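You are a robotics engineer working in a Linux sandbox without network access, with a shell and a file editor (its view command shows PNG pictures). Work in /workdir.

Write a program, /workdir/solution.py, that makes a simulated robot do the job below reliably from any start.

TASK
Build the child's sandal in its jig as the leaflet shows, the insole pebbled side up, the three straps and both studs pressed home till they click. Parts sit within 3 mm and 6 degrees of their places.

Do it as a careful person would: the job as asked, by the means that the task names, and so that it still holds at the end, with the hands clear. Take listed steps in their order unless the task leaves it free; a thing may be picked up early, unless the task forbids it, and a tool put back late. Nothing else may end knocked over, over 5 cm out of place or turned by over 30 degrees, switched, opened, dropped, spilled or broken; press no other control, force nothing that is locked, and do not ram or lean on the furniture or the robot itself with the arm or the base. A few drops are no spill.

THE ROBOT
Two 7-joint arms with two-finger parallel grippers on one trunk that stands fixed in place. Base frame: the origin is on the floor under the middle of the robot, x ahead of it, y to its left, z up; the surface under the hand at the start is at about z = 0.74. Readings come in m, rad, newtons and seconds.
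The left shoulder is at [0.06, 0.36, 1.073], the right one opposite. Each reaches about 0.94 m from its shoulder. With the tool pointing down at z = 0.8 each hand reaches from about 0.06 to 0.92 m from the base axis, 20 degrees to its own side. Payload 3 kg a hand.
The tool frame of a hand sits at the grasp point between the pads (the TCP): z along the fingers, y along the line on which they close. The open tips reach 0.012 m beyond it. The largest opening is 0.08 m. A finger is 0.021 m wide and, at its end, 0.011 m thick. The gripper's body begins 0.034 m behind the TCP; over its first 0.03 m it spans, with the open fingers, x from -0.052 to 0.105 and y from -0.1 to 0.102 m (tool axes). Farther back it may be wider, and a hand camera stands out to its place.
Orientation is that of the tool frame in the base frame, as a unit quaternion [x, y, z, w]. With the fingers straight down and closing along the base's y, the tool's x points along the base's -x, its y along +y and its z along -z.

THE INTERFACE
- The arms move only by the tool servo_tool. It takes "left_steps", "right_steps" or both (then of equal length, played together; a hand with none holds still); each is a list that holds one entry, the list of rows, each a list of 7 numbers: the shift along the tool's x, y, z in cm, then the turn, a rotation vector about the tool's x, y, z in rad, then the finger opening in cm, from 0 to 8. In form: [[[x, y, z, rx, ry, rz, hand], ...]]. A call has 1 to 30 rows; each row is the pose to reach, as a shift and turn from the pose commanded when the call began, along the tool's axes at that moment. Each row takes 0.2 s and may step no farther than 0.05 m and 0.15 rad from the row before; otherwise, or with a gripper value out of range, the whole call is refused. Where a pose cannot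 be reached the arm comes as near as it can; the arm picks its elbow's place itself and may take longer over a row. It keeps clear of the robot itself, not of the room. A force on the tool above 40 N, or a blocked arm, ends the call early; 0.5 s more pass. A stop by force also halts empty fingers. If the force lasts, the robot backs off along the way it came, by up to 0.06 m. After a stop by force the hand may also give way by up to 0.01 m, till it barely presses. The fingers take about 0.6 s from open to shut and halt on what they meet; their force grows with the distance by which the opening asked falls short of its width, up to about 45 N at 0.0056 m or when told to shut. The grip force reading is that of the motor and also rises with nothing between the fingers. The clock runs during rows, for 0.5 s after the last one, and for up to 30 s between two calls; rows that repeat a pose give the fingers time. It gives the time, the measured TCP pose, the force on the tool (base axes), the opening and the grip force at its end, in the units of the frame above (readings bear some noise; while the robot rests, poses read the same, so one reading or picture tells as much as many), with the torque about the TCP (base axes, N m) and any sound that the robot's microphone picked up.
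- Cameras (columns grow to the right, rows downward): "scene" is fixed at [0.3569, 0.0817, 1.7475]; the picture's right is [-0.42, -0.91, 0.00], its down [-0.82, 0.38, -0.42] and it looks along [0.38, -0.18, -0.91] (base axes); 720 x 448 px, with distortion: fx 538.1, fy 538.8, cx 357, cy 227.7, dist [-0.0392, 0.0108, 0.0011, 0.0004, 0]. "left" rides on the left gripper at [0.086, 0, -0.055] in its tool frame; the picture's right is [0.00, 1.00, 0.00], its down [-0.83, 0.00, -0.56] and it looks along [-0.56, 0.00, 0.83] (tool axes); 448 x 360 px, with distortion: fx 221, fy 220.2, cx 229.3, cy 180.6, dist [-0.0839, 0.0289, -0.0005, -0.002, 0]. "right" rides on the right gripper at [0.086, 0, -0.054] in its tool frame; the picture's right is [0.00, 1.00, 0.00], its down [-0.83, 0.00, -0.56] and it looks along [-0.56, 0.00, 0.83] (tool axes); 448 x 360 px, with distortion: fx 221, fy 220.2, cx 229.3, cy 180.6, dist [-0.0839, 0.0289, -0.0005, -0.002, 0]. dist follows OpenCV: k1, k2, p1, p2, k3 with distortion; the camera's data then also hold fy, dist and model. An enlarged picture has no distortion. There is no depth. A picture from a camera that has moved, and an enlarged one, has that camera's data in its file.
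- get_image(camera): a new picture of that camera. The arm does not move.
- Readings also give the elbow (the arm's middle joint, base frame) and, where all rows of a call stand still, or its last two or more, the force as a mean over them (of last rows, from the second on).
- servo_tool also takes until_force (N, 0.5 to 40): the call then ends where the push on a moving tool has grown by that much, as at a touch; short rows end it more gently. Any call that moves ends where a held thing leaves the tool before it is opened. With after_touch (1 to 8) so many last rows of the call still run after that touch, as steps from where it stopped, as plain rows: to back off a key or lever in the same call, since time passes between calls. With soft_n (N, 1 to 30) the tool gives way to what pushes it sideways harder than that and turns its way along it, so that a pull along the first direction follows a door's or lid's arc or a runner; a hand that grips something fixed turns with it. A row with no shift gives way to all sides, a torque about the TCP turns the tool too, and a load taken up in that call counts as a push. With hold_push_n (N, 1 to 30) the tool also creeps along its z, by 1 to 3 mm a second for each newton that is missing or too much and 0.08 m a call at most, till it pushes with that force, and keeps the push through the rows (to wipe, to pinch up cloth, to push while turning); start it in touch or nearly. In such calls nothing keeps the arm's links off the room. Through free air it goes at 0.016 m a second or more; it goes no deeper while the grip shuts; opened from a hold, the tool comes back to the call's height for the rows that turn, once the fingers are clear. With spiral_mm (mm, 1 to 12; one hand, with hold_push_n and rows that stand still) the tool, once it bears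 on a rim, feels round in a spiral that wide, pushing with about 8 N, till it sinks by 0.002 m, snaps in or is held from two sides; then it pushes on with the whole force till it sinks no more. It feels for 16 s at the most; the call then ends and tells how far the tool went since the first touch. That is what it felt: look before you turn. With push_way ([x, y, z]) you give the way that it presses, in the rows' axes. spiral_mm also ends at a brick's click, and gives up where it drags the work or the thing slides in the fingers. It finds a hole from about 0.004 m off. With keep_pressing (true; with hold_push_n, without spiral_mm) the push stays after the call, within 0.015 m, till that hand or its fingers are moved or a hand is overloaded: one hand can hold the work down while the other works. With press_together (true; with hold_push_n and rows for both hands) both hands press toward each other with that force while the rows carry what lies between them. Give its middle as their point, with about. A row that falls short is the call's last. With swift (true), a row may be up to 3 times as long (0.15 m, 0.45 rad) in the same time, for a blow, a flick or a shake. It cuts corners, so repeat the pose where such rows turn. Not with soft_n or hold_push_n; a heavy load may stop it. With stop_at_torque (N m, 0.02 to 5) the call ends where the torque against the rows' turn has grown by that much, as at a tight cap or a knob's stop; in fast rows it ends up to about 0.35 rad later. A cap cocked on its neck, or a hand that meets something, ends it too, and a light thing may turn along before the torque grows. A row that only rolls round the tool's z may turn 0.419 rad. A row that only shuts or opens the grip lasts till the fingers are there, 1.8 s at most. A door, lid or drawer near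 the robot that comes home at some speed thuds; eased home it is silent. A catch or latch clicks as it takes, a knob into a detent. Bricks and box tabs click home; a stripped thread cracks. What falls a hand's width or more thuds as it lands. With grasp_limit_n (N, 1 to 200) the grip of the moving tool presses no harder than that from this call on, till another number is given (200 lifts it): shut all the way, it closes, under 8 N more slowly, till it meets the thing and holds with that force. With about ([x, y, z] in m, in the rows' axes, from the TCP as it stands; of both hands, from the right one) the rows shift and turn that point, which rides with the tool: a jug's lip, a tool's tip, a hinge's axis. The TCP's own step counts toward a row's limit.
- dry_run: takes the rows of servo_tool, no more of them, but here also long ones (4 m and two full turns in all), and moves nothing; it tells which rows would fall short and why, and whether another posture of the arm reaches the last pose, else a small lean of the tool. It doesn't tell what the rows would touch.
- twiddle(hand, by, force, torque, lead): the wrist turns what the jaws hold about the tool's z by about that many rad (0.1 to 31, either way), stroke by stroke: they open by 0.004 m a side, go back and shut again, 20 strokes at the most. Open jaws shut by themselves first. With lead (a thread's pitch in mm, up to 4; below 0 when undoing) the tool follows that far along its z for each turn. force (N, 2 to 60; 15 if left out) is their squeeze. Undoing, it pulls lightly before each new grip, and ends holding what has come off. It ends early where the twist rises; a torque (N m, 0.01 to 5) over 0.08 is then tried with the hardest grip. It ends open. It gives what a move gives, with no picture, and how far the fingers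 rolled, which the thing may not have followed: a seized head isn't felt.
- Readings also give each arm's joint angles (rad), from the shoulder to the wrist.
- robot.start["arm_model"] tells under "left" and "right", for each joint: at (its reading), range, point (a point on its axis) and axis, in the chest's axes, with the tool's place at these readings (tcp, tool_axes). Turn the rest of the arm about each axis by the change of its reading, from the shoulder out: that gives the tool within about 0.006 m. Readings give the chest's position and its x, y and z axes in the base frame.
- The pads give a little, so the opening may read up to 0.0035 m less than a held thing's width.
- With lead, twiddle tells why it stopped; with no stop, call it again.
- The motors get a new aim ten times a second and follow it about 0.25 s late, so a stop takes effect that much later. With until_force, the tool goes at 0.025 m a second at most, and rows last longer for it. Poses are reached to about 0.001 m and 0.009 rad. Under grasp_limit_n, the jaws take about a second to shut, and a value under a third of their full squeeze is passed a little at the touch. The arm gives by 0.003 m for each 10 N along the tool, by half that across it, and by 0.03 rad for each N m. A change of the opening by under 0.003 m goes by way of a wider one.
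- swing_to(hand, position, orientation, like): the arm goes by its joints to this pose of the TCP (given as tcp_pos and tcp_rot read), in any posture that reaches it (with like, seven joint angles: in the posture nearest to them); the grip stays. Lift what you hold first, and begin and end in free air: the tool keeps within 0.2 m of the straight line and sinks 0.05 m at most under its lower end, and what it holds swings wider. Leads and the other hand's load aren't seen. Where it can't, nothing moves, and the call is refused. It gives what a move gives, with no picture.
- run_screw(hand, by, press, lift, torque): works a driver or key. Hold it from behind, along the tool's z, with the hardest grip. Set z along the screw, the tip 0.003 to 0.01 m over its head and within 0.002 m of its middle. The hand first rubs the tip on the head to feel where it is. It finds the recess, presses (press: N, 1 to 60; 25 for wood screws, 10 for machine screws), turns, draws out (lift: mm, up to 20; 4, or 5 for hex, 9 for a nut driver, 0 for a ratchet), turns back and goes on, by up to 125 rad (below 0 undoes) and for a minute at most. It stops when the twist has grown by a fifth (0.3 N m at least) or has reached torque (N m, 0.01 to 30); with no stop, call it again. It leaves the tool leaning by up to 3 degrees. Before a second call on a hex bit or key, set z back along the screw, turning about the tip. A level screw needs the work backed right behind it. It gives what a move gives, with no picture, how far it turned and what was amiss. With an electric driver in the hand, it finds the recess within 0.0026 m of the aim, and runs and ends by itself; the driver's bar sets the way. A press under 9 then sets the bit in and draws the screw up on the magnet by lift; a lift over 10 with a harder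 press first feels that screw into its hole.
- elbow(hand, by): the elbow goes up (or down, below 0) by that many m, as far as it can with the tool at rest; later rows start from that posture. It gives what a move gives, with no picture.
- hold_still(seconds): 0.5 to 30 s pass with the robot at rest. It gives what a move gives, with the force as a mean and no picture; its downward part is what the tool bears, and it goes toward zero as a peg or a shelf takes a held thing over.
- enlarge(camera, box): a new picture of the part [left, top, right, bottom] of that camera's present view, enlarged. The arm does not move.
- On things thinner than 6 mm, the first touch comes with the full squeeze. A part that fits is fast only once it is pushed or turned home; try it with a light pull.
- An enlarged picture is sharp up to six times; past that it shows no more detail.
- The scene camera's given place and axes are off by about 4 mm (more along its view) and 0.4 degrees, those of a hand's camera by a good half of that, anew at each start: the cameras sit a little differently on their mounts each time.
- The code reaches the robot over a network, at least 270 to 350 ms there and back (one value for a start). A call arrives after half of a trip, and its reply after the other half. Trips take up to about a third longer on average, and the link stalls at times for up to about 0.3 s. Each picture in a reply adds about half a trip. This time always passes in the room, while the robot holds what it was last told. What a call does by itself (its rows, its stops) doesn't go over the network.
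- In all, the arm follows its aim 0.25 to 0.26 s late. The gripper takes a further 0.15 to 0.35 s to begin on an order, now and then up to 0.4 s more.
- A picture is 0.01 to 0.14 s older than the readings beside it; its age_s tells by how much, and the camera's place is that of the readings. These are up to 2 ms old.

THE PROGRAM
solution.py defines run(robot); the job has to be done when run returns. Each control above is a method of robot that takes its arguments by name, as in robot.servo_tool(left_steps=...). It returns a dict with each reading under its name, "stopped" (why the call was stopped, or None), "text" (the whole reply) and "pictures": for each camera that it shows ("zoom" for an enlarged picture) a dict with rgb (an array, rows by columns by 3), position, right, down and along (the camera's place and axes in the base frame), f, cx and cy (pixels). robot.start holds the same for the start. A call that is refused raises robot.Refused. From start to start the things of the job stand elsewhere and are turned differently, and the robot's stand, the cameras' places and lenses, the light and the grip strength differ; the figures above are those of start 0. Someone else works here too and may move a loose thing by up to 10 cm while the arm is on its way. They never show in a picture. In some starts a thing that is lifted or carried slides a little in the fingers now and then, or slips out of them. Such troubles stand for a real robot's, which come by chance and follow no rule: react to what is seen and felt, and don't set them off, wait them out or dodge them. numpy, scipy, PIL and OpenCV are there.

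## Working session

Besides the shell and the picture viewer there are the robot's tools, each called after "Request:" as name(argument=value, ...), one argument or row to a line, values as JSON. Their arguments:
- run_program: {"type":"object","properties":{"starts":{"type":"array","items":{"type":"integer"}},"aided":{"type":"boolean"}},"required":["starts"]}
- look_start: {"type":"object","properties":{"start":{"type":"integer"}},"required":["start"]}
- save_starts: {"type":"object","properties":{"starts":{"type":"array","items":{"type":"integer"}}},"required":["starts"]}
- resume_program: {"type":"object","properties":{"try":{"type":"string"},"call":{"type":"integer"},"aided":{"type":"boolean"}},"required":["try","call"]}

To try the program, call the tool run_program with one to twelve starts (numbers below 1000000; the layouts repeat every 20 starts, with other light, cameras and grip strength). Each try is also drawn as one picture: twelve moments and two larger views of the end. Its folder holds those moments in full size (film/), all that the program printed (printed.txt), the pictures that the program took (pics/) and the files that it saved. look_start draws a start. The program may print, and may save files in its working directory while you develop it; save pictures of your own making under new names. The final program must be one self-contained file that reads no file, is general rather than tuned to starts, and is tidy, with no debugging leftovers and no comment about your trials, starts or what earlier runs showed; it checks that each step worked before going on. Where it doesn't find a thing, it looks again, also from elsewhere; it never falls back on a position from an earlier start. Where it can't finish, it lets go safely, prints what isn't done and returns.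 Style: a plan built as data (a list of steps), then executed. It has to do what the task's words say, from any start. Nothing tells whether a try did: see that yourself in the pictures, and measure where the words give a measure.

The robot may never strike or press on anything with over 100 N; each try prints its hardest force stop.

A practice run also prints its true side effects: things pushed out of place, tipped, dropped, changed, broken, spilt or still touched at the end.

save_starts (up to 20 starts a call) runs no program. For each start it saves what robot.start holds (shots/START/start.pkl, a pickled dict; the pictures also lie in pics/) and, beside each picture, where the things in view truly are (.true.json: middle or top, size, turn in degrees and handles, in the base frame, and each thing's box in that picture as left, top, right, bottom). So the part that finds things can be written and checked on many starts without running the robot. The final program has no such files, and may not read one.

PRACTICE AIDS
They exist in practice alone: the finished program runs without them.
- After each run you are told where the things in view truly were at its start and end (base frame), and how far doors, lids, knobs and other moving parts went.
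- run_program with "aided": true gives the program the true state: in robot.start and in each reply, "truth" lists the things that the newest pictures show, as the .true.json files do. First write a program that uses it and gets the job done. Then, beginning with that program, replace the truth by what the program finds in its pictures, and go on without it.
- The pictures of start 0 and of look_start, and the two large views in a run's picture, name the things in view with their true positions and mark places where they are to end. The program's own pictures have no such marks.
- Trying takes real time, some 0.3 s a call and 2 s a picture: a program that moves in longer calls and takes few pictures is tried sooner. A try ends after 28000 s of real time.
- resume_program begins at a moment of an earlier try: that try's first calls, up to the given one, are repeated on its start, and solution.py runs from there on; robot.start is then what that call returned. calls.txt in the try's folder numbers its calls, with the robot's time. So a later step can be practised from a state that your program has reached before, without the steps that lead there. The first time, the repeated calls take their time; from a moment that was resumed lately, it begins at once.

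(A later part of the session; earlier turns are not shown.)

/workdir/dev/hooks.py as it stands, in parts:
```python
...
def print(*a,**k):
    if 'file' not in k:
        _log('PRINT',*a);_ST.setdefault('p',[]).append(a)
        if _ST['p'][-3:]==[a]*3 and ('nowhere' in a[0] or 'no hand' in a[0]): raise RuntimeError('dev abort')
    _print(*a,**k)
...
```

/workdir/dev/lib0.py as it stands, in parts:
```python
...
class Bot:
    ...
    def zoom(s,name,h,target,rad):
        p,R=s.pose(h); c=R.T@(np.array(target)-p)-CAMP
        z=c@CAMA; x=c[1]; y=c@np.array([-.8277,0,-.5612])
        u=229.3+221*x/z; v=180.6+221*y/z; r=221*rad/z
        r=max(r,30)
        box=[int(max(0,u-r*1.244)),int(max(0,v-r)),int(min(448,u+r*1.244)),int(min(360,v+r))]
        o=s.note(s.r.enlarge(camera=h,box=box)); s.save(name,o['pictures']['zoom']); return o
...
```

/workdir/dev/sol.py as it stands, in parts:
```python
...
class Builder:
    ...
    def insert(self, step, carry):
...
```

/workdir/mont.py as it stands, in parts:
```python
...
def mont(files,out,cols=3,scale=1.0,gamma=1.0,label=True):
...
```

```bash
cd /workdir; cat src/40_arms.py src/60_bench.py; cat mk.sh; cat dev/hooks.py
```

```text
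# ---------------------------------------------------------------- arms

def between(keys, step, spin=6.5):
    """Poses that lead through the keys in steps of at most so many mm and degrees."""
    path = []
    for a, b in zip(keys, keys[1:]):
        move, roll = b[:3, 3] - a[:3, 3], rotvec(b @ inv(a))
        count = int(max(np.linalg.norm(move) / step, np.degrees(np.linalg.norm(roll)) / spin)) + 1
        path += [nudge(a, np.r_[move, roll] * (k + 1) / count, a[:3, 3]) for k in range(count)]


class Arm:
    """One arm's kinematics, worked out for many postures at a time."""

    def __init__(self, model, chest):
        self.zero = np.array(model["at"])
        self.low, self.high = (np.array(model["range"]) + (0.15, -0.15)).T
        self.low[3], self.low[5] = 0.68, -0.1
        self.points = apply(chest, 1000 * np.array(model["point"]))
        self.axes = unit(np.array(model["axis"])) @ chest[:3, :3].T
        self.tool = chest @ pose(1000 * np.array(model["tcp"]), np.array(model["tool_axes"]).T)

    def forward(self, postures):
        """The tool's poses, a point on each joint's axis, and the axes."""
        moved = np.tile(np.eye(4), (len(postures), 1, 1))
        points, axes = [], []
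        for point, axis, by in zip(self.points, self.axes, (postures - self.zero).T):
            points.append(moved[:, :3, :3] @ point + moved[:, :3, 3])
            axes.append(moved[:, :3, :3] @ axis)
            rotation = Rotation.from_rotvec(by[:, None] * axis).as_matrix()
            moved[:, :3, :3] = moved[:, :3, :3] @ rotation
            moved[:, :3, 3] = points[-1] - moved[:, :3, :3] @ point
        return moved @ self.tool, np.stack(points, 1), np.stack(axes, 1)

    def solve(self, targets):
        """Elbow-up postures for tool poses, and the strain of each (infinite if out of reach)."""
        postures = np.tile(self.zero, (len(targets), 1))
        ahead, now = targets[:, :3, 3] - self.points[0], self.tool[:3, 3] - self.points[0]
        bearing = np.arctan2(ahead[:, 1], ahead[:, 0]) - np.arctan2(now[1], now[0])
        postures[:, 0] += bearing * self.axes[0, 2]
        weights = np.array([1, 1, 1, 1, 1, 1, 8.0])
        for _ in range(22):
            tools, points, axes = self.forward(postures)
            error = np.c_[(targets - tools)[:, :3, 3] / 300, rotvec(targets @ inv(tools))]
            slopes = np.concatenate([np.cross(axes, tools[:, None, :3, 3] - points) / 300, axes], 2)
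            slopes *= weights[:, None]
            normal = slopes @ slopes.transpose(0, 2, 1) + np.diag([1, 1, 4, 1, 1, 1, 1]) * 2e-3
            pull = slopes @ error[..., None]
            pull[:, 2, 0] -= 1e-3 * postures[:, 2]
            step = np.linalg.solve(normal, pull)[..., 0]
            postures += weights * step / np.maximum(1, np.abs(step).max(1, keepdims=True) / 0.4)
            postures[:, :6] = np.clip(postures[:, :6], self.low[:6], self.high[:6])
        middle = (self.low[6] + self.high[6]) / 2
        postures[:, 6] = (postures[:, 6] - middle + np.pi) % (2 * np.pi) - np.pi + middle
        spare = np.minimum(postures - self.low, self.high - postures)
        usable = (np.linalg.norm(error, axis=1) < 0.003) & (spare[:, 6] > 0.05)
        usable &= points[:, 5, 2] > TABLE + 130
        usable &= points[:, 6, 1] * np.sign(self.points[0, 1]) > -290
        strain = np.clip(1 - spare / 0.4, 0, 1) ** 2 @ (1, 1, 1, 3, 1, 1, 1)
        return postures, np.where(usable, strain, np.inf)


class Hand:
    """Moves one arm and its fingers, and takes pictures with its camera."""

    def __init__(self, robot, readings, side):
        self.robot, self.readings, self.side = robot, readings, side
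        chest = pose(1000 * np.array(readings["chest position"]),
                     np.array(readings["chest axes"]).T)
        self.arm = Arm(readings["arm_model"][side], chest)
        self.camera = Camera(readings["pictures"][side], self.tool, self.opening)
        self.aim, self.asked = self.tool, 80.0
        self.clicks, self.load = 0, None
        outward = 1 if side == "left" else -1
        self.park = shift(380, 550 * outward, 1000) @ DOWN
        self.halfway = shift(560, 200 * outward, 950) @ DOWN

    @property
    def tool(self):
        return pose(1000 * np.array(self.readings[self.side + "_tcp_pos"]),
                    Rotation.from_quat(self.readings[self.side + "_tcp_rot"]).as_matrix())

    @property
    def opening(self):
        return 1000 * self.readings[self.side + "_opening"]

    @property
    def force(self):
        return np.array(self.readings[self.side + "_ft_force"])

    @property
    def torque(self):
        return 1000 * np.array(self.readings[self.side + "_wrist_torque"])

    @property
    def posture(self):
        return np.array(self.readings[self.side + "_joint angles"])

    def call(self, control, **arguments):
        try:
            reply = getattr(self.robot, control)(**arguments)
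        except self.robot.Refused as refusal:
            raise Trouble(f"the robot refused a call ({refusal})") from refusal
        self.readings.update(reply)
        sounds = " ".join(re.findall("heard:.*", reply["text"]))
        self.clicks += sounds.count("snap") + sounds.count("click") - sounds.count("pop")
        return reply

    def follow(self, path, **options):
        """Plays poses as rows. Gives the reason if it was stopped on the way."""
        while len(path):
            relative = inv(self.aim) @ path[:30]
            openings = np.full(len(relative), self.asked)
            rows = np.c_[relative[:, :3, 3] / 10, rotvec(relative), openings / 10]
            count = np.cumprod(np.linalg.norm(rows[:, 3:6], axis=1) < 2.0).sum()
            steps = {self.side + "_steps": [rows[:count].tolist()]}
            reply = self.call("servo_tool", **steps, **options)
            stopped, short = reply["stopped"], np.linalg.norm((path[count - 1] - self.tool)[:3, 3])
            if not stopped and short > 2 and "out of reach" in reply["text"]:
                stopped = "out of reach"
            if stopped:
                way = between([self.aim, *path[:count]], 0.1)
                nearest = way[np.linalg.norm((way - self.tool)[:, :3, 3], axis=1).argmin()]
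                self.aim = nearest if "on the row's line" in stopped else self.tool
                return stopped
            self.aim, path = path[count - 1], path[count:]
        return None

    def move(self, *keys, step=20.0):
        """Goes through the poses along straight lines, in free air."""
        stopped = self.follow(between([self.aim, *keys], step))
        if stopped:
            raise Trouble(f"the {self.side} hand was stopped ({stopped})")

    def swing(self, target, posture):
        """Goes by the joints, so that the arm ends in a known posture. Tells whether it could."""
        position, orientation = target[:3, 3] / 1000, Rotation.from_matrix(target[:3, :3]).as_quat()
        try:
            stopped = self.call("swing_to", hand=self.side, position=position.tolist(),
                                orientation=orientation.tolist(), like=posture.tolist())["stopped"]
        except Trouble:
            return False
        self.aim = self.tool if stopped else target
        if stopped:
            raise Trouble(f"the {self.side} hand was stopped ({stopped})")
        if self.load:
            self.call("hold_still", seconds=0.5)
        return True

    def feel(self, target, force, step=0.6):
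        """Goes slowly toward a pose till it meets that force. Tells whether it did."""
        return bool(self.follow(between([self.aim, target], step), until_force=force))

    def set_fingers(self, opening, **options):
        self.asked = float(np.clip(opening, 0, 80))
        self.follow(np.array([self.aim] * 2), **options)

    def look(self, point=None, radius=None):
        """A picture of a ball in the base frame, or of the whole view."""
        camera = self.camera
        corners = np.array([(0, 0), camera.size])
        if point is not None:
            local = apply(inv(self.tool @ camera.stated_mount), point)
            half = max(30, camera.f * radius * np.linalg.norm(local) / local[2] ** 2)
            half = np.minimum(half * camera.size / camera.size[1], camera.size / 2)
            middle = camera.f * local[:2] / local[2] + camera.middle
            middle = np.clip(middle, half, camera.size - half)
            corners = np.array([middle - half, middle + half])
        reply = self.call("enlarge", camera=self.side, box=corners.astype(int).ravel().tolist())
        return View(camera, reply["pictures"]["zoom"], self.tool, self.opening)


# ---------------------------------------------------------------- keeping track of the bench

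SURE, LIKELY, FAINT = 0.5, 0.25, 0.18
TRAVEL_HEIGHT, CARRY_HEIGHT, CLEARANCE = 85.0, 45.0, 15.0
BENCH_FRONT, BENCH_SIDE = 190.0, 447.0
BOARDS = {"strap board": (0, -220, 0), "sole board": (0, 225, 0)}
CALIBRATION = ((-90, 0, 220, 0), (0, 90, 370, 0), (90, 0, 220, 38), (0, -70, 190, -8),
               (-120, 0, 330, 38))
SURVEY_AREAS = ((-80, -260, 0), (130, -260, 0), (20, 0, 0), (0, 225, 0))
SEARCH_AREAS = ((0, 0, 0), (-80, -260, 0), (130, -260, 0), (0, 225, 0), (0, -450, 0), (-130, 0, 0),
                (200, -380, 0), (150, 330, 0), (-100, 380, 0))
JIG_ENDS = ((-88, 0, 0), (88, 0, 0))
BARE_PLATE = [(x, y, 0) for x in (-100, -80, -60, 60, 80, 100) for y in (-56, 56)]
PARTS, CLUTTER = tuple(GRASPS), clutter_mesh()


class Bench:
    """Where things are, and the moves and pictures that keep that up to date."""

    def __init__(self, robot):
        readings = dict(robot.start)
        self.hands = [Hand(robot, readings, side) for side in HANDS]
        self.active = list(self.hands)
        self.places, self.first_seen, self.latest_views, self.snags = {}, {}, [], []

    def shapes(self, *left_out):
        return [(KINDS[name].mesh, at) for name, at in self.places.items() if name not in left_out]

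    def relief(self, *left_out):
        clutter = [(CLUTTER, self.places["jig"])] if "jig" in self.places else []
        return Relief(self.shapes(*left_out) + clutter, self.snags)

    def centre(self, name):
        return apply(self.places[name], KINDS[name].mesh.centre)

    # ------------------------------------------------------------ getting about

    def raised(self, hand, tools, relief):
        """The poses, lifted so far that the hand and its load pass over everything."""
        points = np.vstack([BODY_SKIN[::3], finger_points(min(hand.opening, hand.asked), 8)[::5]])
        if hand.load:
            points = np.vstack([points, apply(hand.load.held, hand.load.kind.mesh.cloud[:300])])
        floor = TABLE + (CARRY_HEIGHT if hand.load else TRAVEL_HEIGHT)
        lift = np.maximum(CLEARANCE - relief.headroom(tools, points, 18),
                          floor - apply(tools, points)[..., 2].min(1))
        tools = tools.copy()
        tools[:, 2, 3] += np.maximum(lift, 0)
        return tools

    def glide(self, hand, target, detour=True):
        """Goes up, and over to the lowest safe point above the target."""
        relief = self.relief()
        start, end = self.raised(hand, np.array([hand.aim, target]), relief)
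        postures = hand.arm.solve(np.array([start, end]))[0]
        if np.abs(postures[0] - hand.posture).max() > 0.6:
            postures[0] = hand.posture
        path = hand.arm.forward(np.linspace(*postures, 40))[0]
        extra = max(0, (self.raised(hand, path, relief) - path)[:, 2, 3].max() - 4)
        if extra > 70 and detour:
            self.glide(hand, hand.halfway, False)
            return self.glide(hand, target, False)
        start, high = shift(z=extra) @ start, shift(z=extra) @ end
        if start[2, 3] > hand.aim[2, 3] + 3:
            hand.move(start, step=25)
        if not hand.swing(high, postures[1]):
            if detour:
                self.glide(hand, hand.halfway, False)
                return self.glide(hand, target, False)
            hand.move(*(shift(z=extra + 10) @ path[::3]), high, step=30)
        if extra > 3 and hand.feel(end, 10, 5):
            raise Trouble(f"the {hand.side} hand met something")

    def travel(self, hand, target):
        """Like glide, once the other hand is out of the way."""
        for other in self.active:
            if other is not hand:
                self.glide(other, other.park)
        self.active = [hand]
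        return self.glide(hand, target)

    # ------------------------------------------------------------ looking

    def vantage(self, point, distance, earlier=(), hands=None, name=None, pitches=(0, -20, 35)):
        """Brings a camera to a free, easy place to see a point from, unlike those of the earlier
        views and with the named thing in plain sight. Gives the hand, if one can."""
        relief, choices = self.relief(), []
        marks = apply(self.places[name], KINDS[name].mesh.cloud[:25]) if name else point[None]
        slants = np.array([33, 22, 44, 54])
        for pitch, hand in itertools.product(pitches, hands or self.hands):
            if pitch != pitches[0] and min(choice[0] for choice in choices) < 7:
                break
            mount = hand.camera.stated_mount[:3, 3]
            tools = np.array([pose(point) @ turn(Z, azimuth) @ DOWN @ turn(Y, pitch)
                              @ pose(apply(turn(Y, -slant), -distance * Z) - mount)
                              for azimuth in range(0, 360, 30) for slant in slants])
            tools = self.raised(hand, tools, relief)
            postures, strain = hand.arm.solve(tools)
            eyes = apply(tools, mount[None])[:, 0]
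            cost = strain + 3 * np.linalg.norm(eyes - point, axis=1) / distance
            cost += np.tile(np.abs(slants - pitch - 33) / 12, 12) + 1.5 * (hand not in self.active)
            cost += 0.25 * np.abs(postures - hand.posture).max(1)
            for view in earlier:
                cost += np.clip(90 - angle(tools[:, :3, 1], view.tool[:3, 1]), 0, 90) / 22
            for k in np.argsort(cost)[:12]:
                hidden = np.zeros(len(marks), bool)
                for mesh, at in self.shapes(name) if name else ():
                    hidden |= mesh.hides(apply(inv(at), eyes[k]), apply(inv(at), marks), 1.5)
                choices.append((cost[k] + 5 * hidden.mean(), hand, tools[k]))
        cost, hand, tool = min(choices, key=lambda choice: choice[0])
        if not np.isfinite(cost):
            return None
        self.travel(hand, tool)
        if hand.asked < 70:
            hand.set_fingers(80)
        return hand

    def look_twice(self, point, radius, earlier=(), name=None, distance=None):
        views = list(earlier)
        for _ in range(2):
            hand = self.vantage(point, distance or 160 + radius, views, name=name)
            views += [hand.look(point, radius)] if hand else []
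        return views[len(earlier):]

    def supported(self, name, at, relief):
        """Whether a thing at this pose rests on something, and not inside the table."""
        mesh = KINDS[name].mesh
        return (apply(at, mesh.points)[:, 2].min() > TABLE - 3
                and relief.headroom(at[None], np.vstack([mesh.points, mesh.cloud]), 3)[0] < 4)

    def inset(self, points):
        """How far points lie within the front and side edges of the bench."""
        if "jig" not in self.places:
            return np.full(points.shape[:-1], np.inf)
        local = apply(inv(self.places["jig"]), points)
        return np.minimum(local[..., 0] + BENCH_FRONT, BENCH_SIDE - np.abs(local[..., 1]))

    def guesses(self, kind, views, covered, tumbled, rejected):
        """Places where a thing may lie, each with the views that show it, the most likely first."""
        scored = []
        for spot in likely_spots(kind, views, covered, self.inset):
            showing = [view for view in views
                       if view.inside(view.project(spot), 10) and view.unhidden(spot[None], ())[0]]
            showing = sorted(showing, key=lambda view: pixel_size(view, spot))[:3]
            if showing and all(np.linalg.norm((spot - place)[:2]) > 20 for place in rejected):
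                score = silhouette_search(kind, showing, spot, tumbled, 1)[0][0]
                score *= min(1, 0.7 * len(showing)) * (1 if self.inset(spot) > -30 else 0.5)
                scored.append((score, spot, showing))
        return [guess[1:] for guess in sorted(scored, key=lambda guess: -guess[0])]

    def sightings(self, name, views, rejected=()):
        """Fits of a thing at the likely places in the views, the best first."""
        kind, others, relief, fits = KINDS[name], self.shapes(name), self.relief(name), []
        covered = self.shapes(name, *BOARDS) if kind.colour in ("grey", "steel", "black") else []
        searches = [(kind, covered, False), (kind, covered, True)]
        if kind.rim:
            searches.append((kind.rim, self.shapes(name, "jig", "sole", *BOARDS), True))
        for look, hidden, tumbled in searches:
            for spot, showing in self.guesses(look, views, hidden, tumbled, rejected)[:3]:
                fit = recognise(kind, showing, spot, others, tumbled)
                if self.supported(name, fit.pose, relief):
                    if fit.grade >= SURE and len(showing) > 1:
                        return [fit]
                    fits.append(fit)
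        return sorted(fits, key=lambda fit: -fit.grade)

    def find_jig(self):
        """Finds the jig and the leaflet behind it, and measures both cameras' mounts on the jig."""
        jig, views, fits = KINDS["jig"], [], []
        for x, y in ((480, 170), (580, 230), (400, 300)):
            for hand, side in zip(self.hands, (1, -1)):
                self.glide(hand, shift(x, side * y, 1040) @ turn(Z, -15 * side) @ DOWN)
                views.append(hand.look())
            fits = [fit for fit in self.sightings("jig", views) if fit.grade > LIKELY]
            if fits:
                break
        if not fits:
            raise Trouble("the jig is not in sight")
        self.places["jig"] = fits[0].pose
        starts = [shift(*self.centre("jig")[:2] + (x, y), TABLE) @ turn(Z, yaw)
                  for x in (170, 205, 240) for y in (-54, -18, 18, 54) for yaw in (-11, 0, 11)]
        fits = [fit_at_rest(KINDS["leaflet"], at, views) for at in starts]
        self.places["leaflet"] = best_of(*fits).pose
        for hand in self.hands:
            views = []
            for x, y, distance, pitch in CALIBRATION:
                point = self.centre("jig") + (x, y, 0)
                if self.vantage(point, distance, views[-4:], [hand], pitches=[pitch]):
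                    views += [hand.look(end, 50) for end in apply(self.places["jig"], JIG_ENDS)]
            starts = [self.places["jig"] @ turn(Z, a) for a in (0, 180)]
            start = max((fit_at_rest(jig, at, views[2::3]) for at in starts), key=lambda f: f.grade)
            fit = refine(jig, start.pose, views, (), SLIDING, COARSE + FINE[2:], hand.camera)
            if np.median([grade or 0 for grade in fit.grades]) < SURE:
                raise Trouble(f"the {hand.side} camera shows no clear jig")
            self.places["jig"] = fit.pose
            hand.camera.balance(views, apply(fit.pose, BARE_PLATE))

    def survey(self):
        """Finds the boards and, roughly, every part."""
        jig, views, doubtful = self.places["jig"], [], {}
        for area in apply(jig, SURVEY_AREAS)[::-1 if self.active[0].side == "left" else 1]:
            views += self.look_twice(area, 230, distance=320)
        for name, place in BOARDS.items():
            spot = apply(jig, place)
            near = sorted(views, key=lambda v: np.linalg.norm(v.project(spot) - v.size / 2))
            self.places[name] = recognise(KINDS[name], near[:4], spot).pose
        for name in sorted(PARTS, key=lambda name: KINDS[name].colour == "grey"):
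            fits = self.sightings(name, views)
            if fits and fits[0].grade > LIKELY:
                self.places[name] = fits[0].pose
            if not fits or fits[0].grade < SURE:
                doubtful[name] = fits[:4]
        self.look_for([name for name, fits in doubtful.items() if not self.confirm(name, fits, [])])

    def look_for(self, names):
        """Examines things that are not needed yet, so that the hands can keep clear of them."""
        for name in names:
            try:
                self.examine(name)
            except Trouble as trouble:
                print(f"For now, {trouble}.")

    def measure(self, name, earlier=()):
        """Fits a thing to two close pictures of its last known place. Tells whether it is there."""
        kind, others = KINDS[name], self.shapes(name)
        views = self.look_twice(self.centre(name), kind.mesh.radius + 14, earlier, name=name)
        self.latest_views = views
        if not views:
            return False
        fit = fit_at_rest(kind, self.places[name], views, others)
        for tumbled in (False, True):
            if fit.grade < SURE + 0.15 or not (fit.level or tumbled):
                fit = best_of(fit, recognise(kind, views, self.centre(name), others, tumbled))
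        there = fit.grade >= SURE and self.supported(name, fit.pose, self.relief(name))
        if there:
            self.places[name] = fit.pose
            self.first_seen.setdefault(name, self.centre(name))
        return there

    def confirm(self, name, fits, rejected):
        """Measures a thing at each of the fits in turn, till it is found at one. Adds the places
        where it is not to the rejected ones."""
        for fit in fits:
            centre = apply(fit.pose, KINDS[name].mesh.centre)
            if fit.grade > FAINT and all(np.linalg.norm(centre - place) > 10 for place in rejected):
                self.places[name] = fit.pose
                if self.measure(name):
                    return True
                rejected.append(centre)
        self.places.pop(name, None)
        return False

    def examine(self, name):
        """Measures a thing; if it isn't where it was, searches ever more of the bench for it."""
        if name in self.places and (self.measure(name) or self.measure(name, self.latest_views)):
            return
        areas = [self.centre(name)] if name in self.places else []
        areas += list(apply(self.places["jig"], SEARCH_AREAS))
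        rejected = []
        self.places.pop(name, None)
        for area in areas:
            views = self.look_twice(area, 220, distance=300)
            if self.confirm(name, self.sightings(name, views, rejected)[:2], rejected):
                return
        raise Trouble(f"the {name} is nowhere in sight")
#!/bin/bash
cd /workdir; cat src/*.py > solution.py
if [ "$1" != final ]; then cat dev/hooks.py >> solution.py; else sed -i '/^ *self\.note(/d' solution.py; fi
if [ -n "$2" ]; then cat $2 >> solution.py; fi; python3 -c "import solution"


# ================= development hooks (not part of the final program)
import pickle as _pk, time as _tm, traceback as _tb
_LOG=[None];_ST={'n':0,'clock':0,'truth':{}}
def _log(*a):
    if _LOG[0] is None: _LOG[0]=open('dev.txt','w')
    def f(x):
        if isinstance(x,np.ndarray): return np.array2string(x,precision=1,suppress_small=True,separator=',').replace(' ','')
        return f'{x:.2f}' if isinstance(x,float) else str(x)
    print(f"[{_ST['n']} {_ST['clock']:.0f}s]",*map(f,a),file=_LOG[0],flush=True)
def _d(name,at):
    c=apply(at,KINDS[name].mesh.centre);return f'({c[0]:.1f},{c[1]:.1f},{c[2]:.1f}) y{np.degrees(np.arctan2(at[1,0],at[0,0])):.1f} t{angle(at[:3,2],Z):.1f}'
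def _e(T): return np.r_[T[:3,3],np.degrees(rotvec(T))]
_KN={id(k):n for n,k in KINDS.items()}
def _pack(r):
    r=dict(r);r['pictures']={k:{**p,'rgb':cv2.imencode('.png',p['rgb'])[1]} for k,p in (r.get('pictures') or {}).items()};return r
class _Rec:
    def __init__(s,robot,save=True):
        _ST.setdefault('start',robot.start);s._r=robot;s.start=robot.start;s.Refused=robot.Refused;s._f=open('rec.pkl','wb') if save else None
        if save: _pk.dump(('start',{},_pack(robot.start)),s._f)
    def __getattr__(s,name):
        def call(**kw):
            _ST['n']+=1
            try: r=getattr(s._r,name)(**kw)
            except s.Refused as x:
                _log('REFUSED',name,str(x)[:300])
                if s._f: _pk.dump((name,kw,str(x)),s._f);s._f.flush()
                raise
            if s._f: _pk.dump((name,kw,_pack(r)),s._f);s._f.flush()
            _ST['clock']=r.get('clock',_ST['clock'])
            if r['stopped'] and 'as much as was asked' not in r['stopped']: _log('STOP',r['stopped'][:200])
            for l in r['text'].split('\n'):
                if 'sound' in l.lower() or 'heard' in l.lower() or 'microphone' in l.lower(): _log('SOUND',l[:200])
            return r
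        return call
def _wrap(owner,name,after=None,before=None):
    g=globals() if owner is None else None
    old=g[name] if g else getattr(owner,name)
    def new(*a,**k):
        if before: before(*a,**k)
        t=_tm.process_time();r=old(*a,**k)
        if after: after(r,_tm.process_time()-t,*a,**k)
        return r
    if g: g[name]=new
    else: setattr(owner,name,new)
_G=lambda f:[None if g is None else round(g,2) for g in f.grades]
_wrap(Bench,'sightings',lambda r,t,s,n,*a,**k:_log('sight',n,[(_d(n,f.pose),round(float(f.grade),2)) for f in r[:3]],t))
_wrap(Bench,'find_jig',lambda r,t,s:_log('jig',_d('jig',s.places['jig']),'leaflet',_d('leaflet',s.places['leaflet']),*[np.r_[h.camera.error[:3,3],1000*rotvec(h.camera.error)] for h in s.hands],t))
_wrap(Bench,'survey',lambda r,t,s:_log('boards',*[_d(n,s.places[n]) for n in BOARDS],t))
_wrap(Bench,'measure',lambda r,t,s,n,*a:_log('measure',n,r,_d(n,s.places[n]),[round(agreement(v,KINDS[n],s.places[n],s.shapes(n)) or -1,2) for v in s.latest_views],t))
_MF=[]
def _meas(s,n,*a):
    if not _MF: _MF.append(open('meas.pkl','wb'))
    _pk.dump((_ST['n'],n,dict(s.places)),_MF[0]);_MF[0].flush()
_wrap(Bench,'measure',None,_meas)
_wrap(Builder,'plan',lambda r,t,s,st:_log('plan',r[0],r[1].hand.side,'final' if r[1].final else ('PASS ' if r[1].onward else 'stage ')+_d(r[0],r[1].goal)+f' gap{r[1].gap} slack{r[1].grasp.slack}',f'w{r[1].grasp.width} tilt {angle((s.bench.places[r[0]]@r[1].grasp.tool)[:3,2],-Z):.0f}/{angle((r[1].goal@r[1].grasp.tool)[:3,2],-Z):.0f}',t))
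_wrap(Builder,'pick',lambda r,t,s,n,c:_log('picked',n,c.hand.opening))
def _pre(s,h,*a,**k): _ST['held']=h.load.held.copy()
_wrap(Builder,'check_load',lambda r,t,s,h:_log('load','shift',apply(h.load.held,h.load.kind.mesh.centre)-apply(_ST['held'],h.load.kind.mesh.centre),'rot',np.degrees(rotvec(h.load.held@inv(_ST['held']))),'open',h.opening),_pre)
_wrap(Builder,'offset',lambda r,t,s,st:_log('offset',st.part,np.array(r),apply(s.bench.places[st.part],KINDS[st.part].mesh.centre)-apply(s.goal(st),KINDS[st.part].mesh.centre),'base',_d(st.base,s.bench.places[st.base])) if r[0]<25 else None)
_wrap(Builder,'press',None,lambda s,st:_log('PRESS',st.part))
def _save(r,t,s,st,**k):
    b=s.bench;_pk.dump(dict(places=b.places,done=list(s.done),errors=[h.camera.error for h in b.hands],aims=[(h.aim,h.asked) for h in b.hands],active=[h.side for h in b.active]),open(f"state{_ST['n']}.pkl",'wb'));_log('DONE',st.part)
_wrap(Builder,'fit',_save)
_wrap(Hand,'feel',lambda r,t,s,w,f,*a,**k:_log('felt',f,'at',(s.tool-w)[:3,3],s.force) if r else None)
Builder.note=lambda s,*a:_log(*a)
PLAN[0].method,PLAN[1].method=Bench.find_jig,Bench.survey
_print=print
def print(*a,**k):
    if 'file' not in k:
        _log('PRINT',*a);_ST.setdefault('p',[]).append(a)
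        if _ST['p'][-3:]==[a]*3 and ('nowhere' in a[0] or 'no hand' in a[0]): raise RuntimeError('dev abort')
    _print(*a,**k)
_run=run
def run(robot,save=True):
    t=_tm.time()
    try: _run(_Rec(robot,save))
    except Exception:
        _log(_tb.format_exc()[-900:])
    _log('END real',_tm.time()-t,'cpu',_tm.process_time())
```

```bash
cd /workdir; ls runs/029_start53 runs/029_start53/pics | head -60; cat runs/029_start53/printed.txt; head -20 runs/029_start53/calls.txt; cat mont.py
```

```text
runs/029_start53:
calls.txt
film
film.png
pics
printed.txt
solution.py

runs/029_start53/pics:
000_left.json
000_left.png
000_right.json
000_right.png
000_scene.json
000_scene.png
002_zoom.json
002_zoom.png
004_zoom.json
004_zoom.png
008_zoom.json
008_zoom.png
009_zoom.json
009_zoom.png
012_zoom.json
012_zoom.png
013_zoom.json
013_zoom.png
016_zoom.json
016_zoom.png
017_zoom.json
017_zoom.png
019_zoom.json
019_zoom.png
020_zoom.json
020_zoom.png
023_zoom.json
023_zoom.png
024_zoom.json
024_zoom.png
028_zoom.json
028_zoom.png
029_zoom.json
029_zoom.png
032_zoom.json
032_zoom.png
033_zoom.json
033_zoom.png
035_zoom.json
035_zoom.png
036_zoom.json
036_zoom.png
039_zoom.json
039_zoom.png
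040_zoom.json
040_zoom.png
042_zoom.json
042_zoom.png
043_zoom.json
043_zoom.png
047_zoom.json
ring: the fingers met something by the ring; looking again.
ring: the fingers met something by the ring; looking again.
Starting the step over, because the ring would not go in.
The sandal is built.
1 1.7 s swing_to
2 2.0 s enlarge
3 3.6 s swing_to
4 3.9 s enlarge
5 10.9 s swing_to
6 12.6 s swing_to
7 12.9 s enlarge
8 13.4 s enlarge
9 16.6 s swing_to
10 16.9 s enlarge
11 17.4 s enlarge
12 22.2 s swing_to
13 22.5 s enlarge
14 22.9 s enlarge
15 25.7 s swing_to
16 26.0 s enlarge
17 26.5 s enlarge
18 28.9 s swing_to
19 29.2 s enlarge
20 29.7 s enlarge
import sys,cv2,numpy as np,glob
def mont(files,out,cols=3,scale=1.0,gamma=1.0,label=True):
    ims=[]
    for f in files:
        im=cv2.imread(f) if isinstance(f,str) else f
        if gamma!=1: im=(255*(im/255.)**gamma).astype(np.uint8)
        if scale!=1: im=cv2.resize(im,None,fx=scale,fy=scale,interpolation=cv2.INTER_AREA if scale<1 else cv2.INTER_CUBIC)
        im=im.copy()
        if label and isinstance(f,str): cv2.putText(im,f.split('/')[-1][:-4],(3,12),0,.4,(0,255,255),1)
        ims.append(im)
    H=max(i.shape[0] for i in ims);W=max(i.shape[1] for i in ims)
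    rows=-(-len(ims)//cols); o=np.zeros((rows*H,cols*W,3),np.uint8)
    for k,i in enumerate(ims): o[k//cols*H:k//cols*H+i.shape[0],k%cols*W:k%cols*W+i.shape[1]]=i
    cv2.imwrite(out,o)
if __name__=='__main__':
    mont(sys.argv[5:],sys.argv[1],int(sys.argv[2]),float(sys.argv[3]),float(sys.argv[4]))
```

```bash
cd /workdir; cat runs/029_start53/pics/002_zoom.json; echo; for r in runs/029_start*; do echo $r $(wc -l < $r/calls.txt) $(tail -1 $r/calls.txt) $(ls $r/pics/*zoom.png | wc -l); done; ls runs/029_start53/film
```

```text
{"position": [0.3967, 0.1925, 1.0941], "right": [0.2616, 0.9652, -0.0017], "down": [0.8, -0.2158, 0.5598], "along": [0.54, -0.1478, -0.8286], "f": 206.1, "cx": 226.5, "cy": 179.3, "age_s": 0.035}
runs/029_start52 461 461 830.5 s swing_to 121
runs/029_start53 622 622 1209.5 s swing_to 175
runs/029_start54 510 510 970.5 s swing_to 142
runs/029_start55 453 453 841.2 s swing_to 119
runs/029_start56 536 536 1015.1 s swing_to 148
runs/029_start57 471 471 845.1 s swing_to 130
runs/029_start58 506 506 897.9 s swing_to 130
runs/029_start59 587 587 1164.6 s swing_to 167
runs/029_start61 435 435 788.6 s swing_to 115
runs/029_start71 449 449 875.5 s swing_to 117
00_0s.png
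01_44s.png
02_83s.png
03_159s.png
04_221s.png
05_306s.png
06_391s.png
07_541s.png
08_747s.png
09_926s.png
10_1083s.png
11_1210s.png
```

```bash
cd /workdir; cat > dev/chk.py <<'E'
import sys,glob,json,numpy as np,os
sys.path.insert(0,'/workdir')
from mont import mont
run=sys.argv[1]
sel=[]
for r in sorted(glob.glob(f'/workdir/runs/{run}_start*'),key=lambda s:int(s.split('start')[-1])):
    rows=[]
    for j in sorted(glob.glob(r+'/pics/*zoom.json'),key=lambda s:int(os.path.basename(s).split('_')[0])):
        d=json.load(open(j));p=np.array(d['position']);a=np.array(d['along'])
        ray=a+np.array(d['right'])*(224-d['cx'])/d['f']+np.array(d['down'])*(180-d['cy'])/d['f']
        t=(0.772-p[2])/ray[2];h=p+t*ray
        rows.append((int(os.path.basename(j).split('_')[0]),d['f'],h,np.linalg.norm(h-p),j))
    last=rows[-1]
    # the final check's view gives the sole's centre
    cands=[x for x in rows if abs(x[3]-.23)<.012 and x[0]>100]
    ref=cands[-1][2]
    c=[x for x in cands if np.linalg.norm(x[2]-ref)<.012 and 250<x[1]<420]
    print(os.path.basename(r),[(x[0],round(x[1]),round(x[3],3)) for x in c])
    sel.append((r,c))
import cv2
ims=[];fin=[]
for r,c in sel:
    k=[x for x in c]
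    for lst,xs in ((ims,k[-4:-2]),(fin,k[-2:])):
        for x in xs:
            im=cv2.imread(x[4][:-4]+'png');cv2.putText(im,r.split('_')[-1]+' #'+str(x[0]),(3,16),0,.55,(0,255,255),2);lst.append(im)
mont(ims,'/workdir/pics/chk_a.png',4,1.0);mont(fin,'/workdir/pics/chk_b.png',4,1.0)
E
python3 dev/chk.py 029
```

```text
029_start52 [(270, 340, np.float64(0.231)), (273, 339, np.float64(0.231)), (506, 340, np.float64(0.232)), (508, 340, np.float64(0.232))]
029_start53 [(421, 340, np.float64(0.232)), (423, 340, np.float64(0.231)), (673, 340, np.float64(0.231)), (676, 340, np.float64(0.231))]
029_start54 [(290, 340, np.float64(0.231)), (292, 339, np.float64(0.231)), (556, 342, np.float64(0.231)), (558, 340, np.float64(0.231))]
029_start55 [(268, 342, np.float64(0.232)), (270, 339, np.float64(0.231)), (497, 340, np.float64(0.231)), (499, 339, np.float64(0.23))]
029_start56 [(337, 342, np.float64(0.231)), (339, 340, np.float64(0.231)), (584, 342, np.float64(0.231)), (586, 342, np.float64(0.231))]
029_start57 [(246, 340, np.float64(0.231)), (248, 342, np.float64(0.232)), (517, 340, np.float64(0.231)), (519, 340, np.float64(0.231))]
029_start58 [(274, 340, np.float64(0.231)), (276, 339, np.float64(0.231)), (555, 340, np.float64(0.231)), (557, 339, np.float64(0.231))]
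029_start59 [(342, 340, np.float64(0.231)), (344, 340, np.float64(0.231)), (637, 342, np.float64(0.232)), (639, 340, np.float64(0.232))]
029_start61 [(244, 342, np.float64(0.231)), (246, 340, np.float64(0.231)), (477, 340, np.float64(0.231)), (479, 342, np.float64(0.232))]
029_start71 [(251, 342, np.float64(0.231)), (253, 339, np.float64(0.231)), (493, 339, np.float64(0.231)), (495, 340, np.float64(0.231))]
```

View /workdir/pics/chk_a.png

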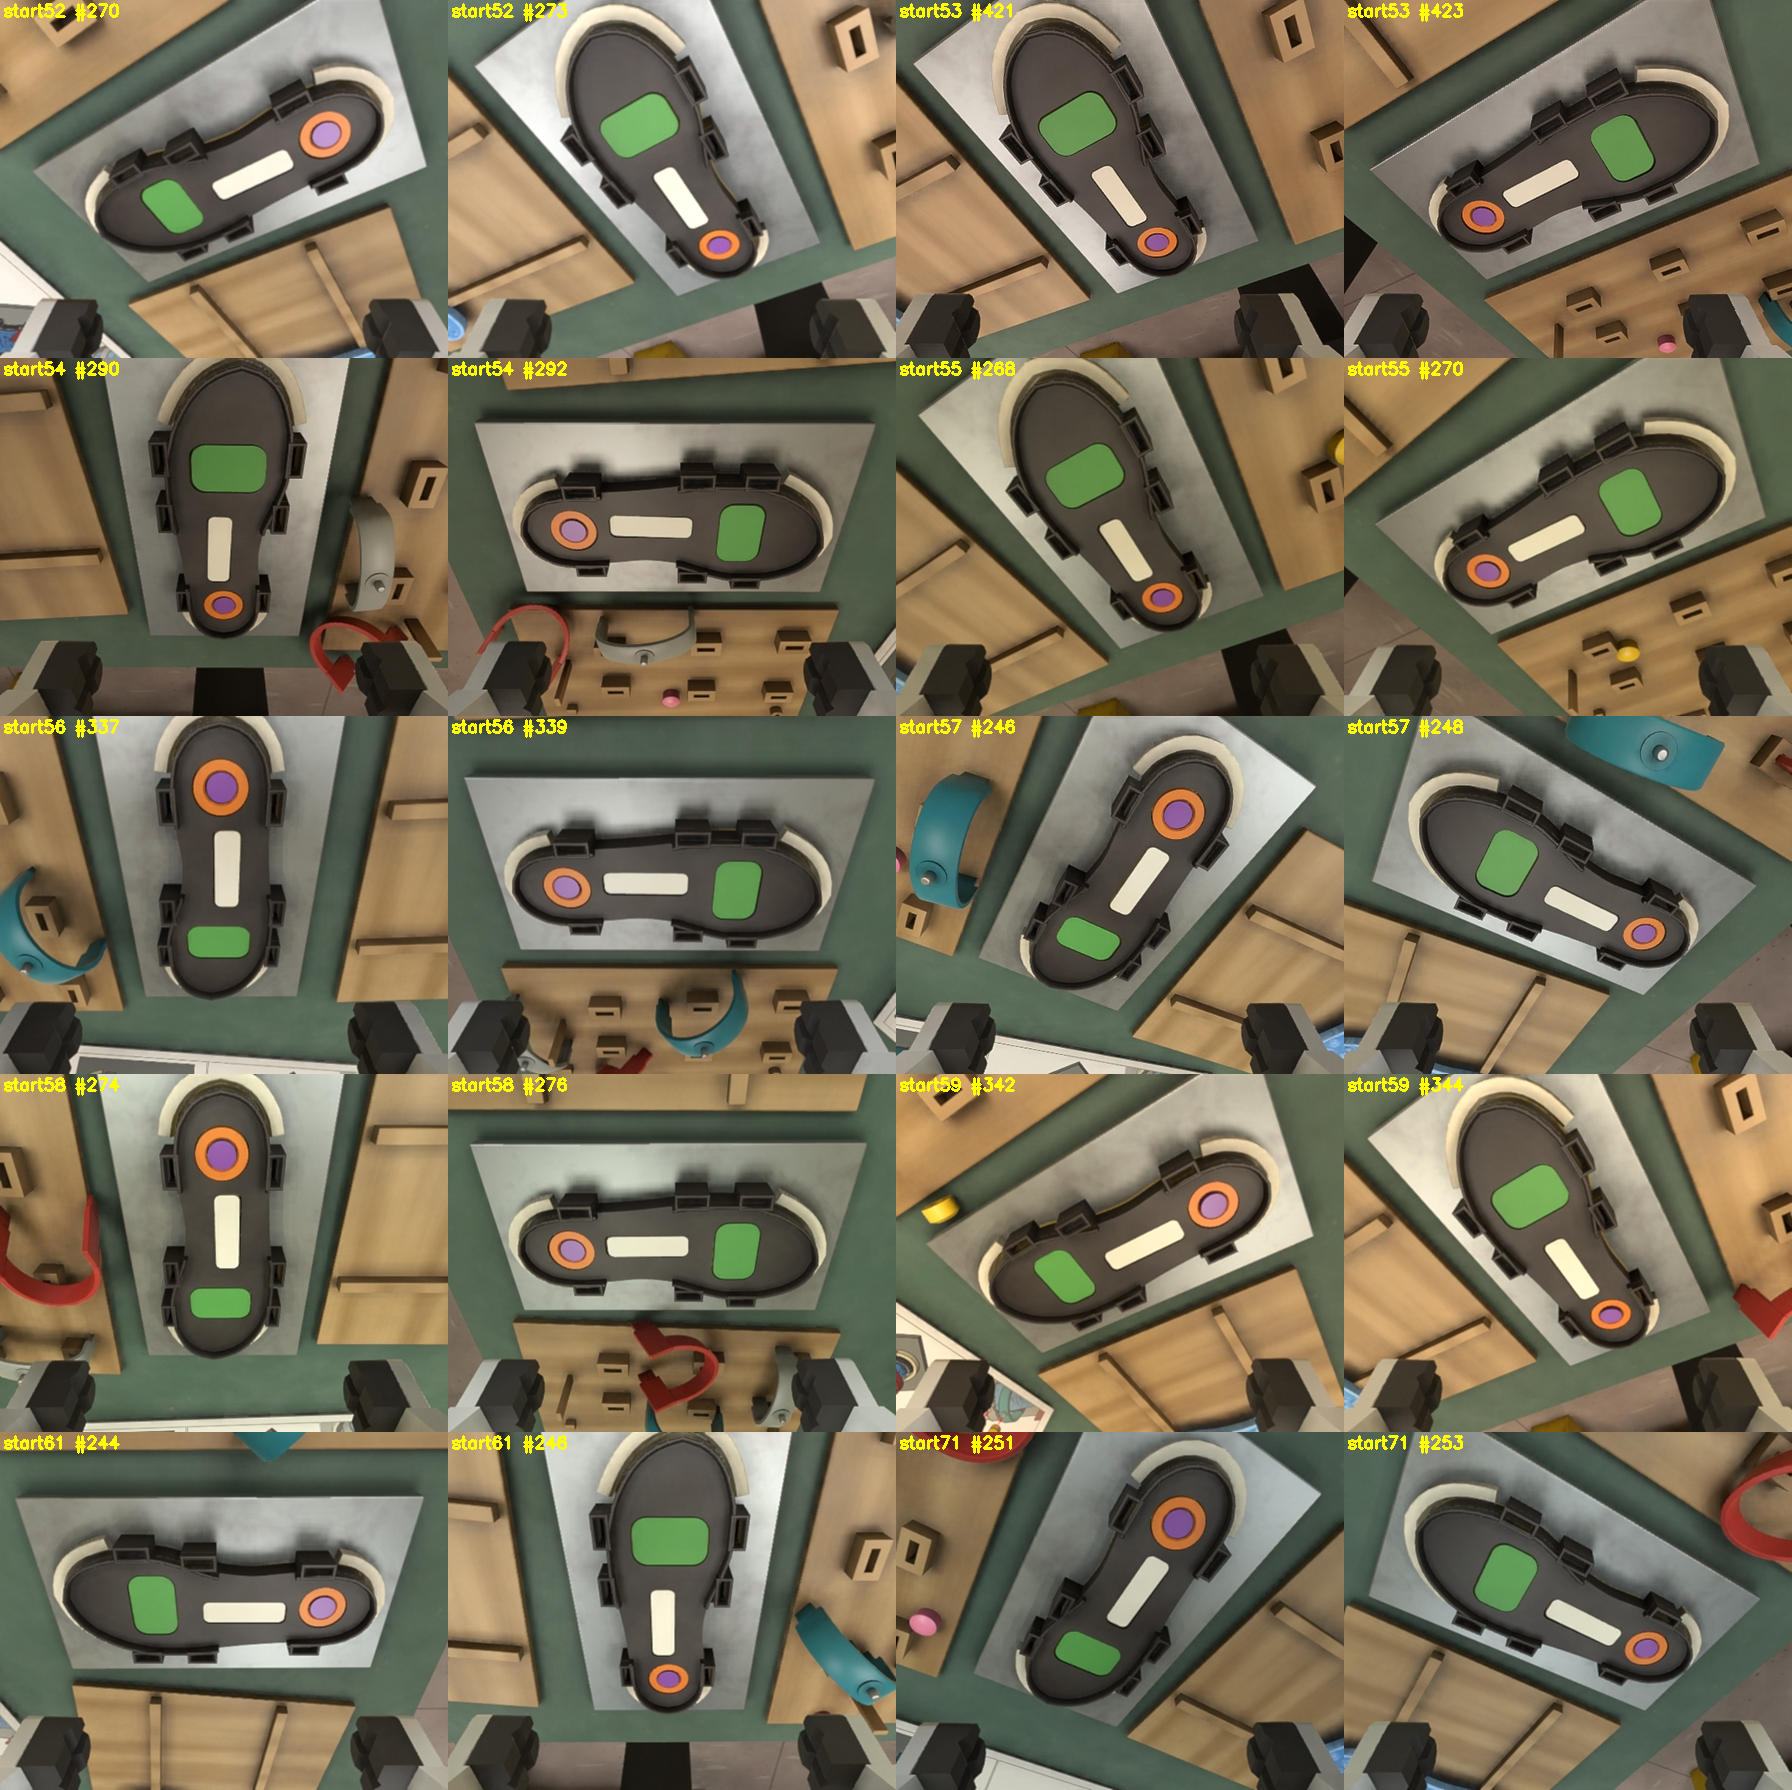

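View /workdir/pics/chk_b.png

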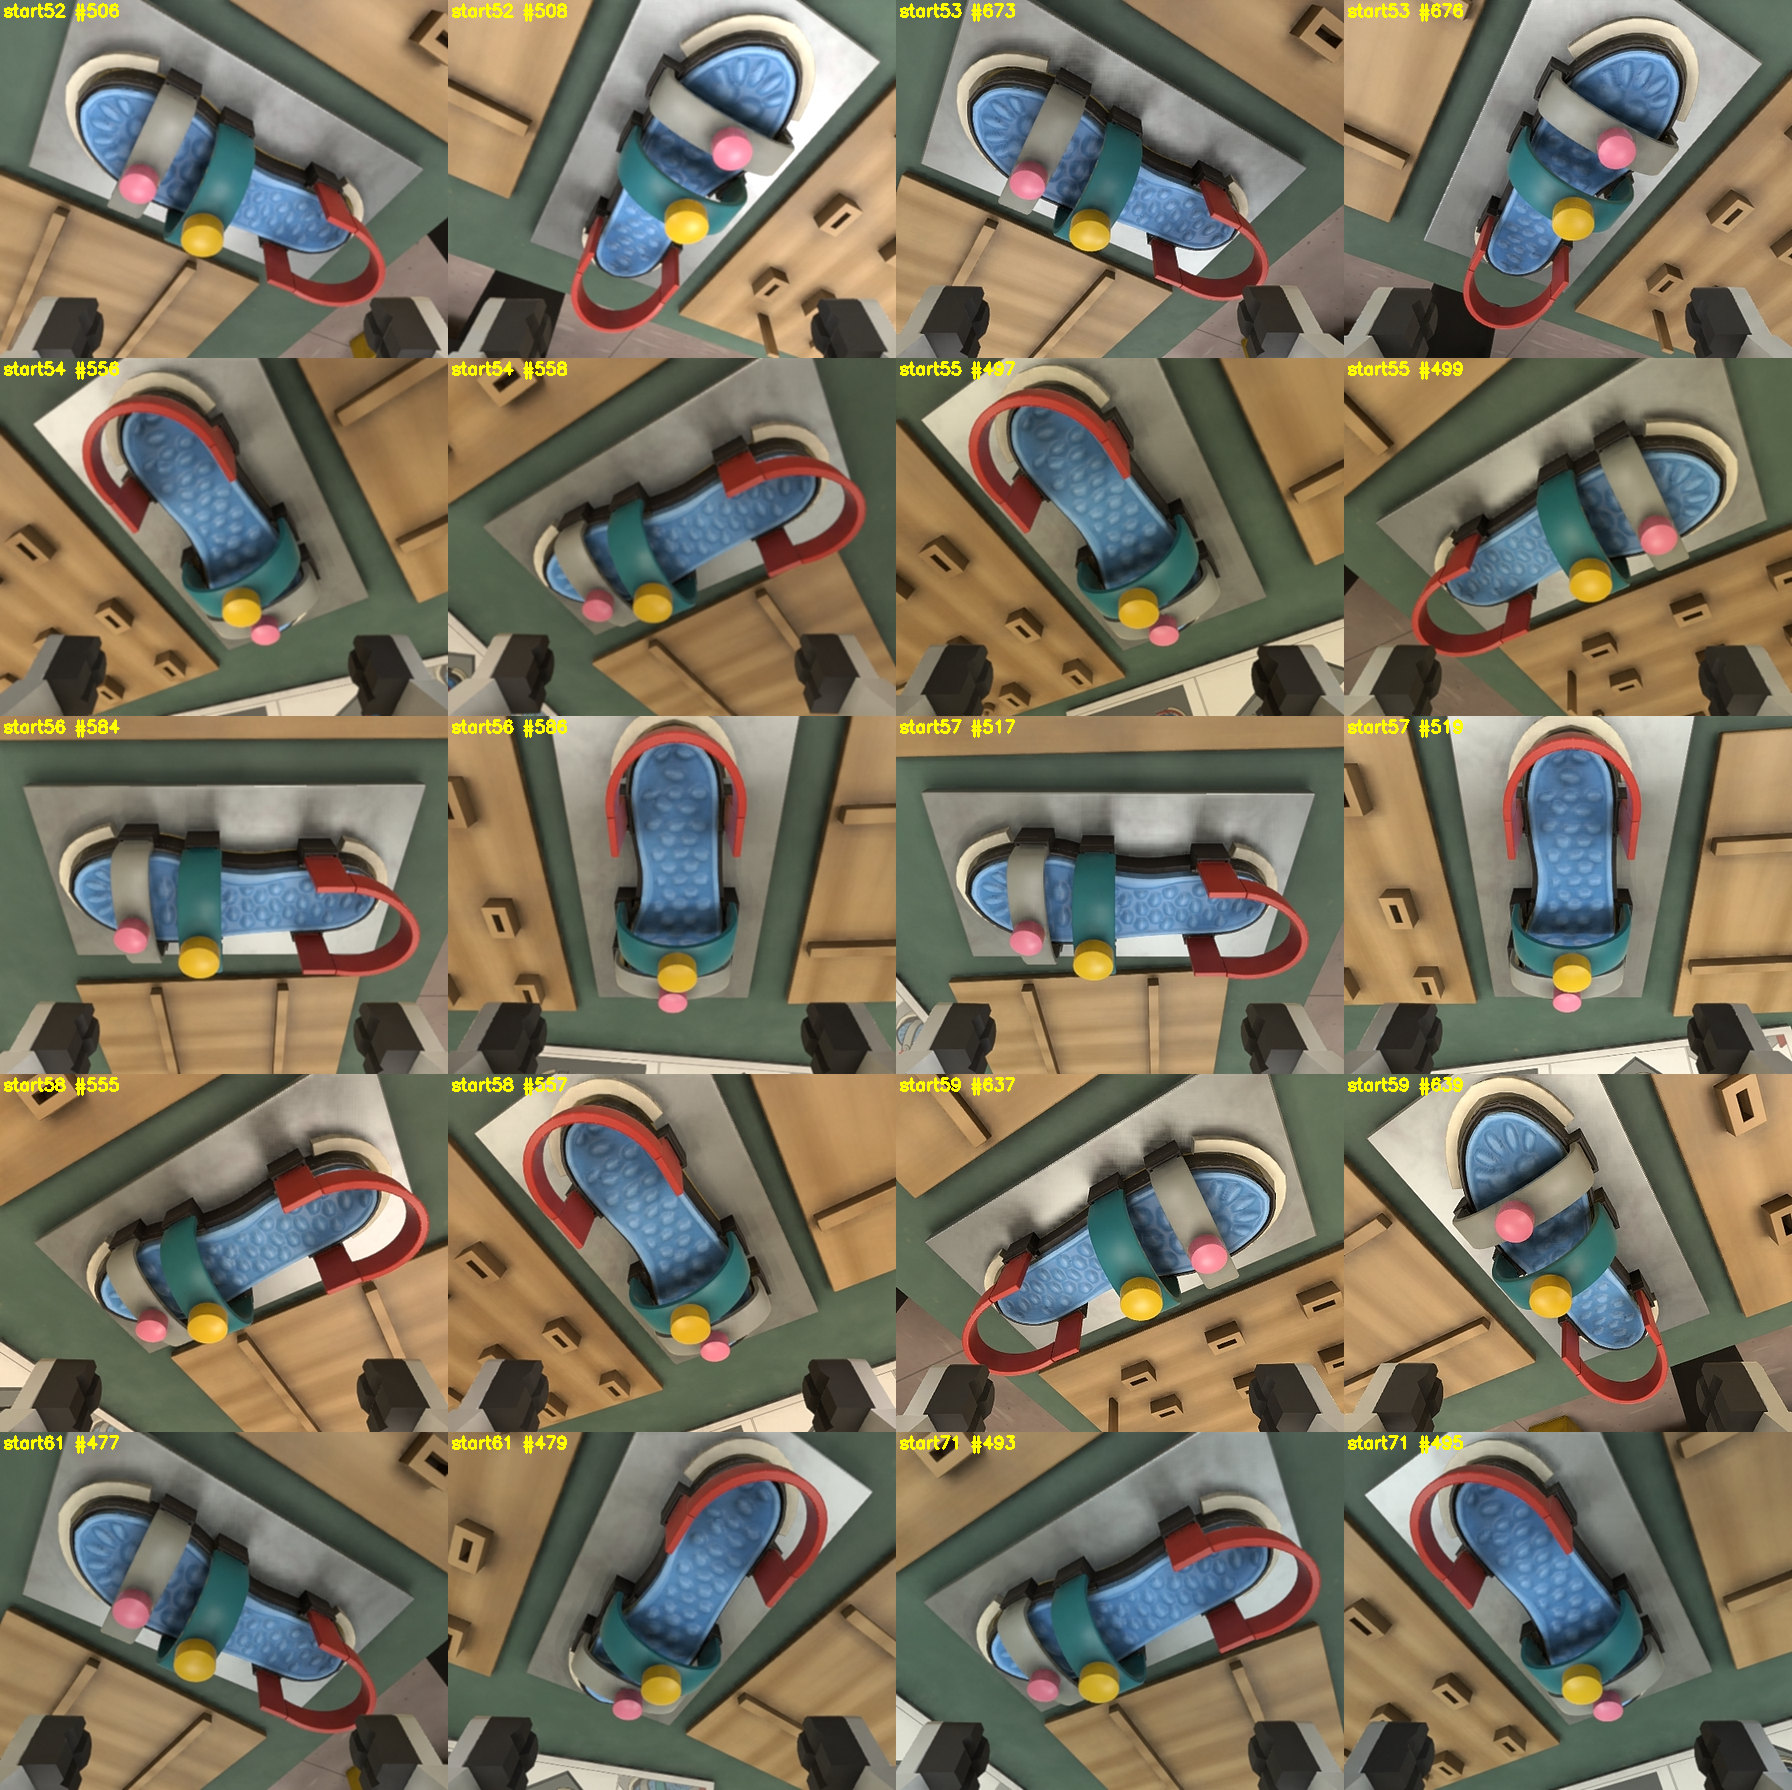

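```bash
cd /workdir; python3 - <<'E'
import glob,os
from mont import mont
fs=[f for f in sorted(glob.glob('runs/029_start53/pics/*zoom.png')) if 195<int(os.path.basename(f)[:3])<400]
print(len(fs))
mont(fs,'pics/m.png',8,0.5)
E
awk '{print $1,$2,$4}' runs/029_start71/calls.txt | awk 'NR>1{d=$2-p; if(d>6) print $0,d} {p=$2}' | head -30
```

```text
62
5 11.6 swing_to 7.1
21 40.1 swing_to 6.7
28 57.0 swing_to 7.4
54 125.7 swing_to 22.1
58 139.0 swing_to 8.2
156 321.1 swing_to 6.3
411 801.4 swing_to 6.9
419 821.9 swing_to 6.6
```

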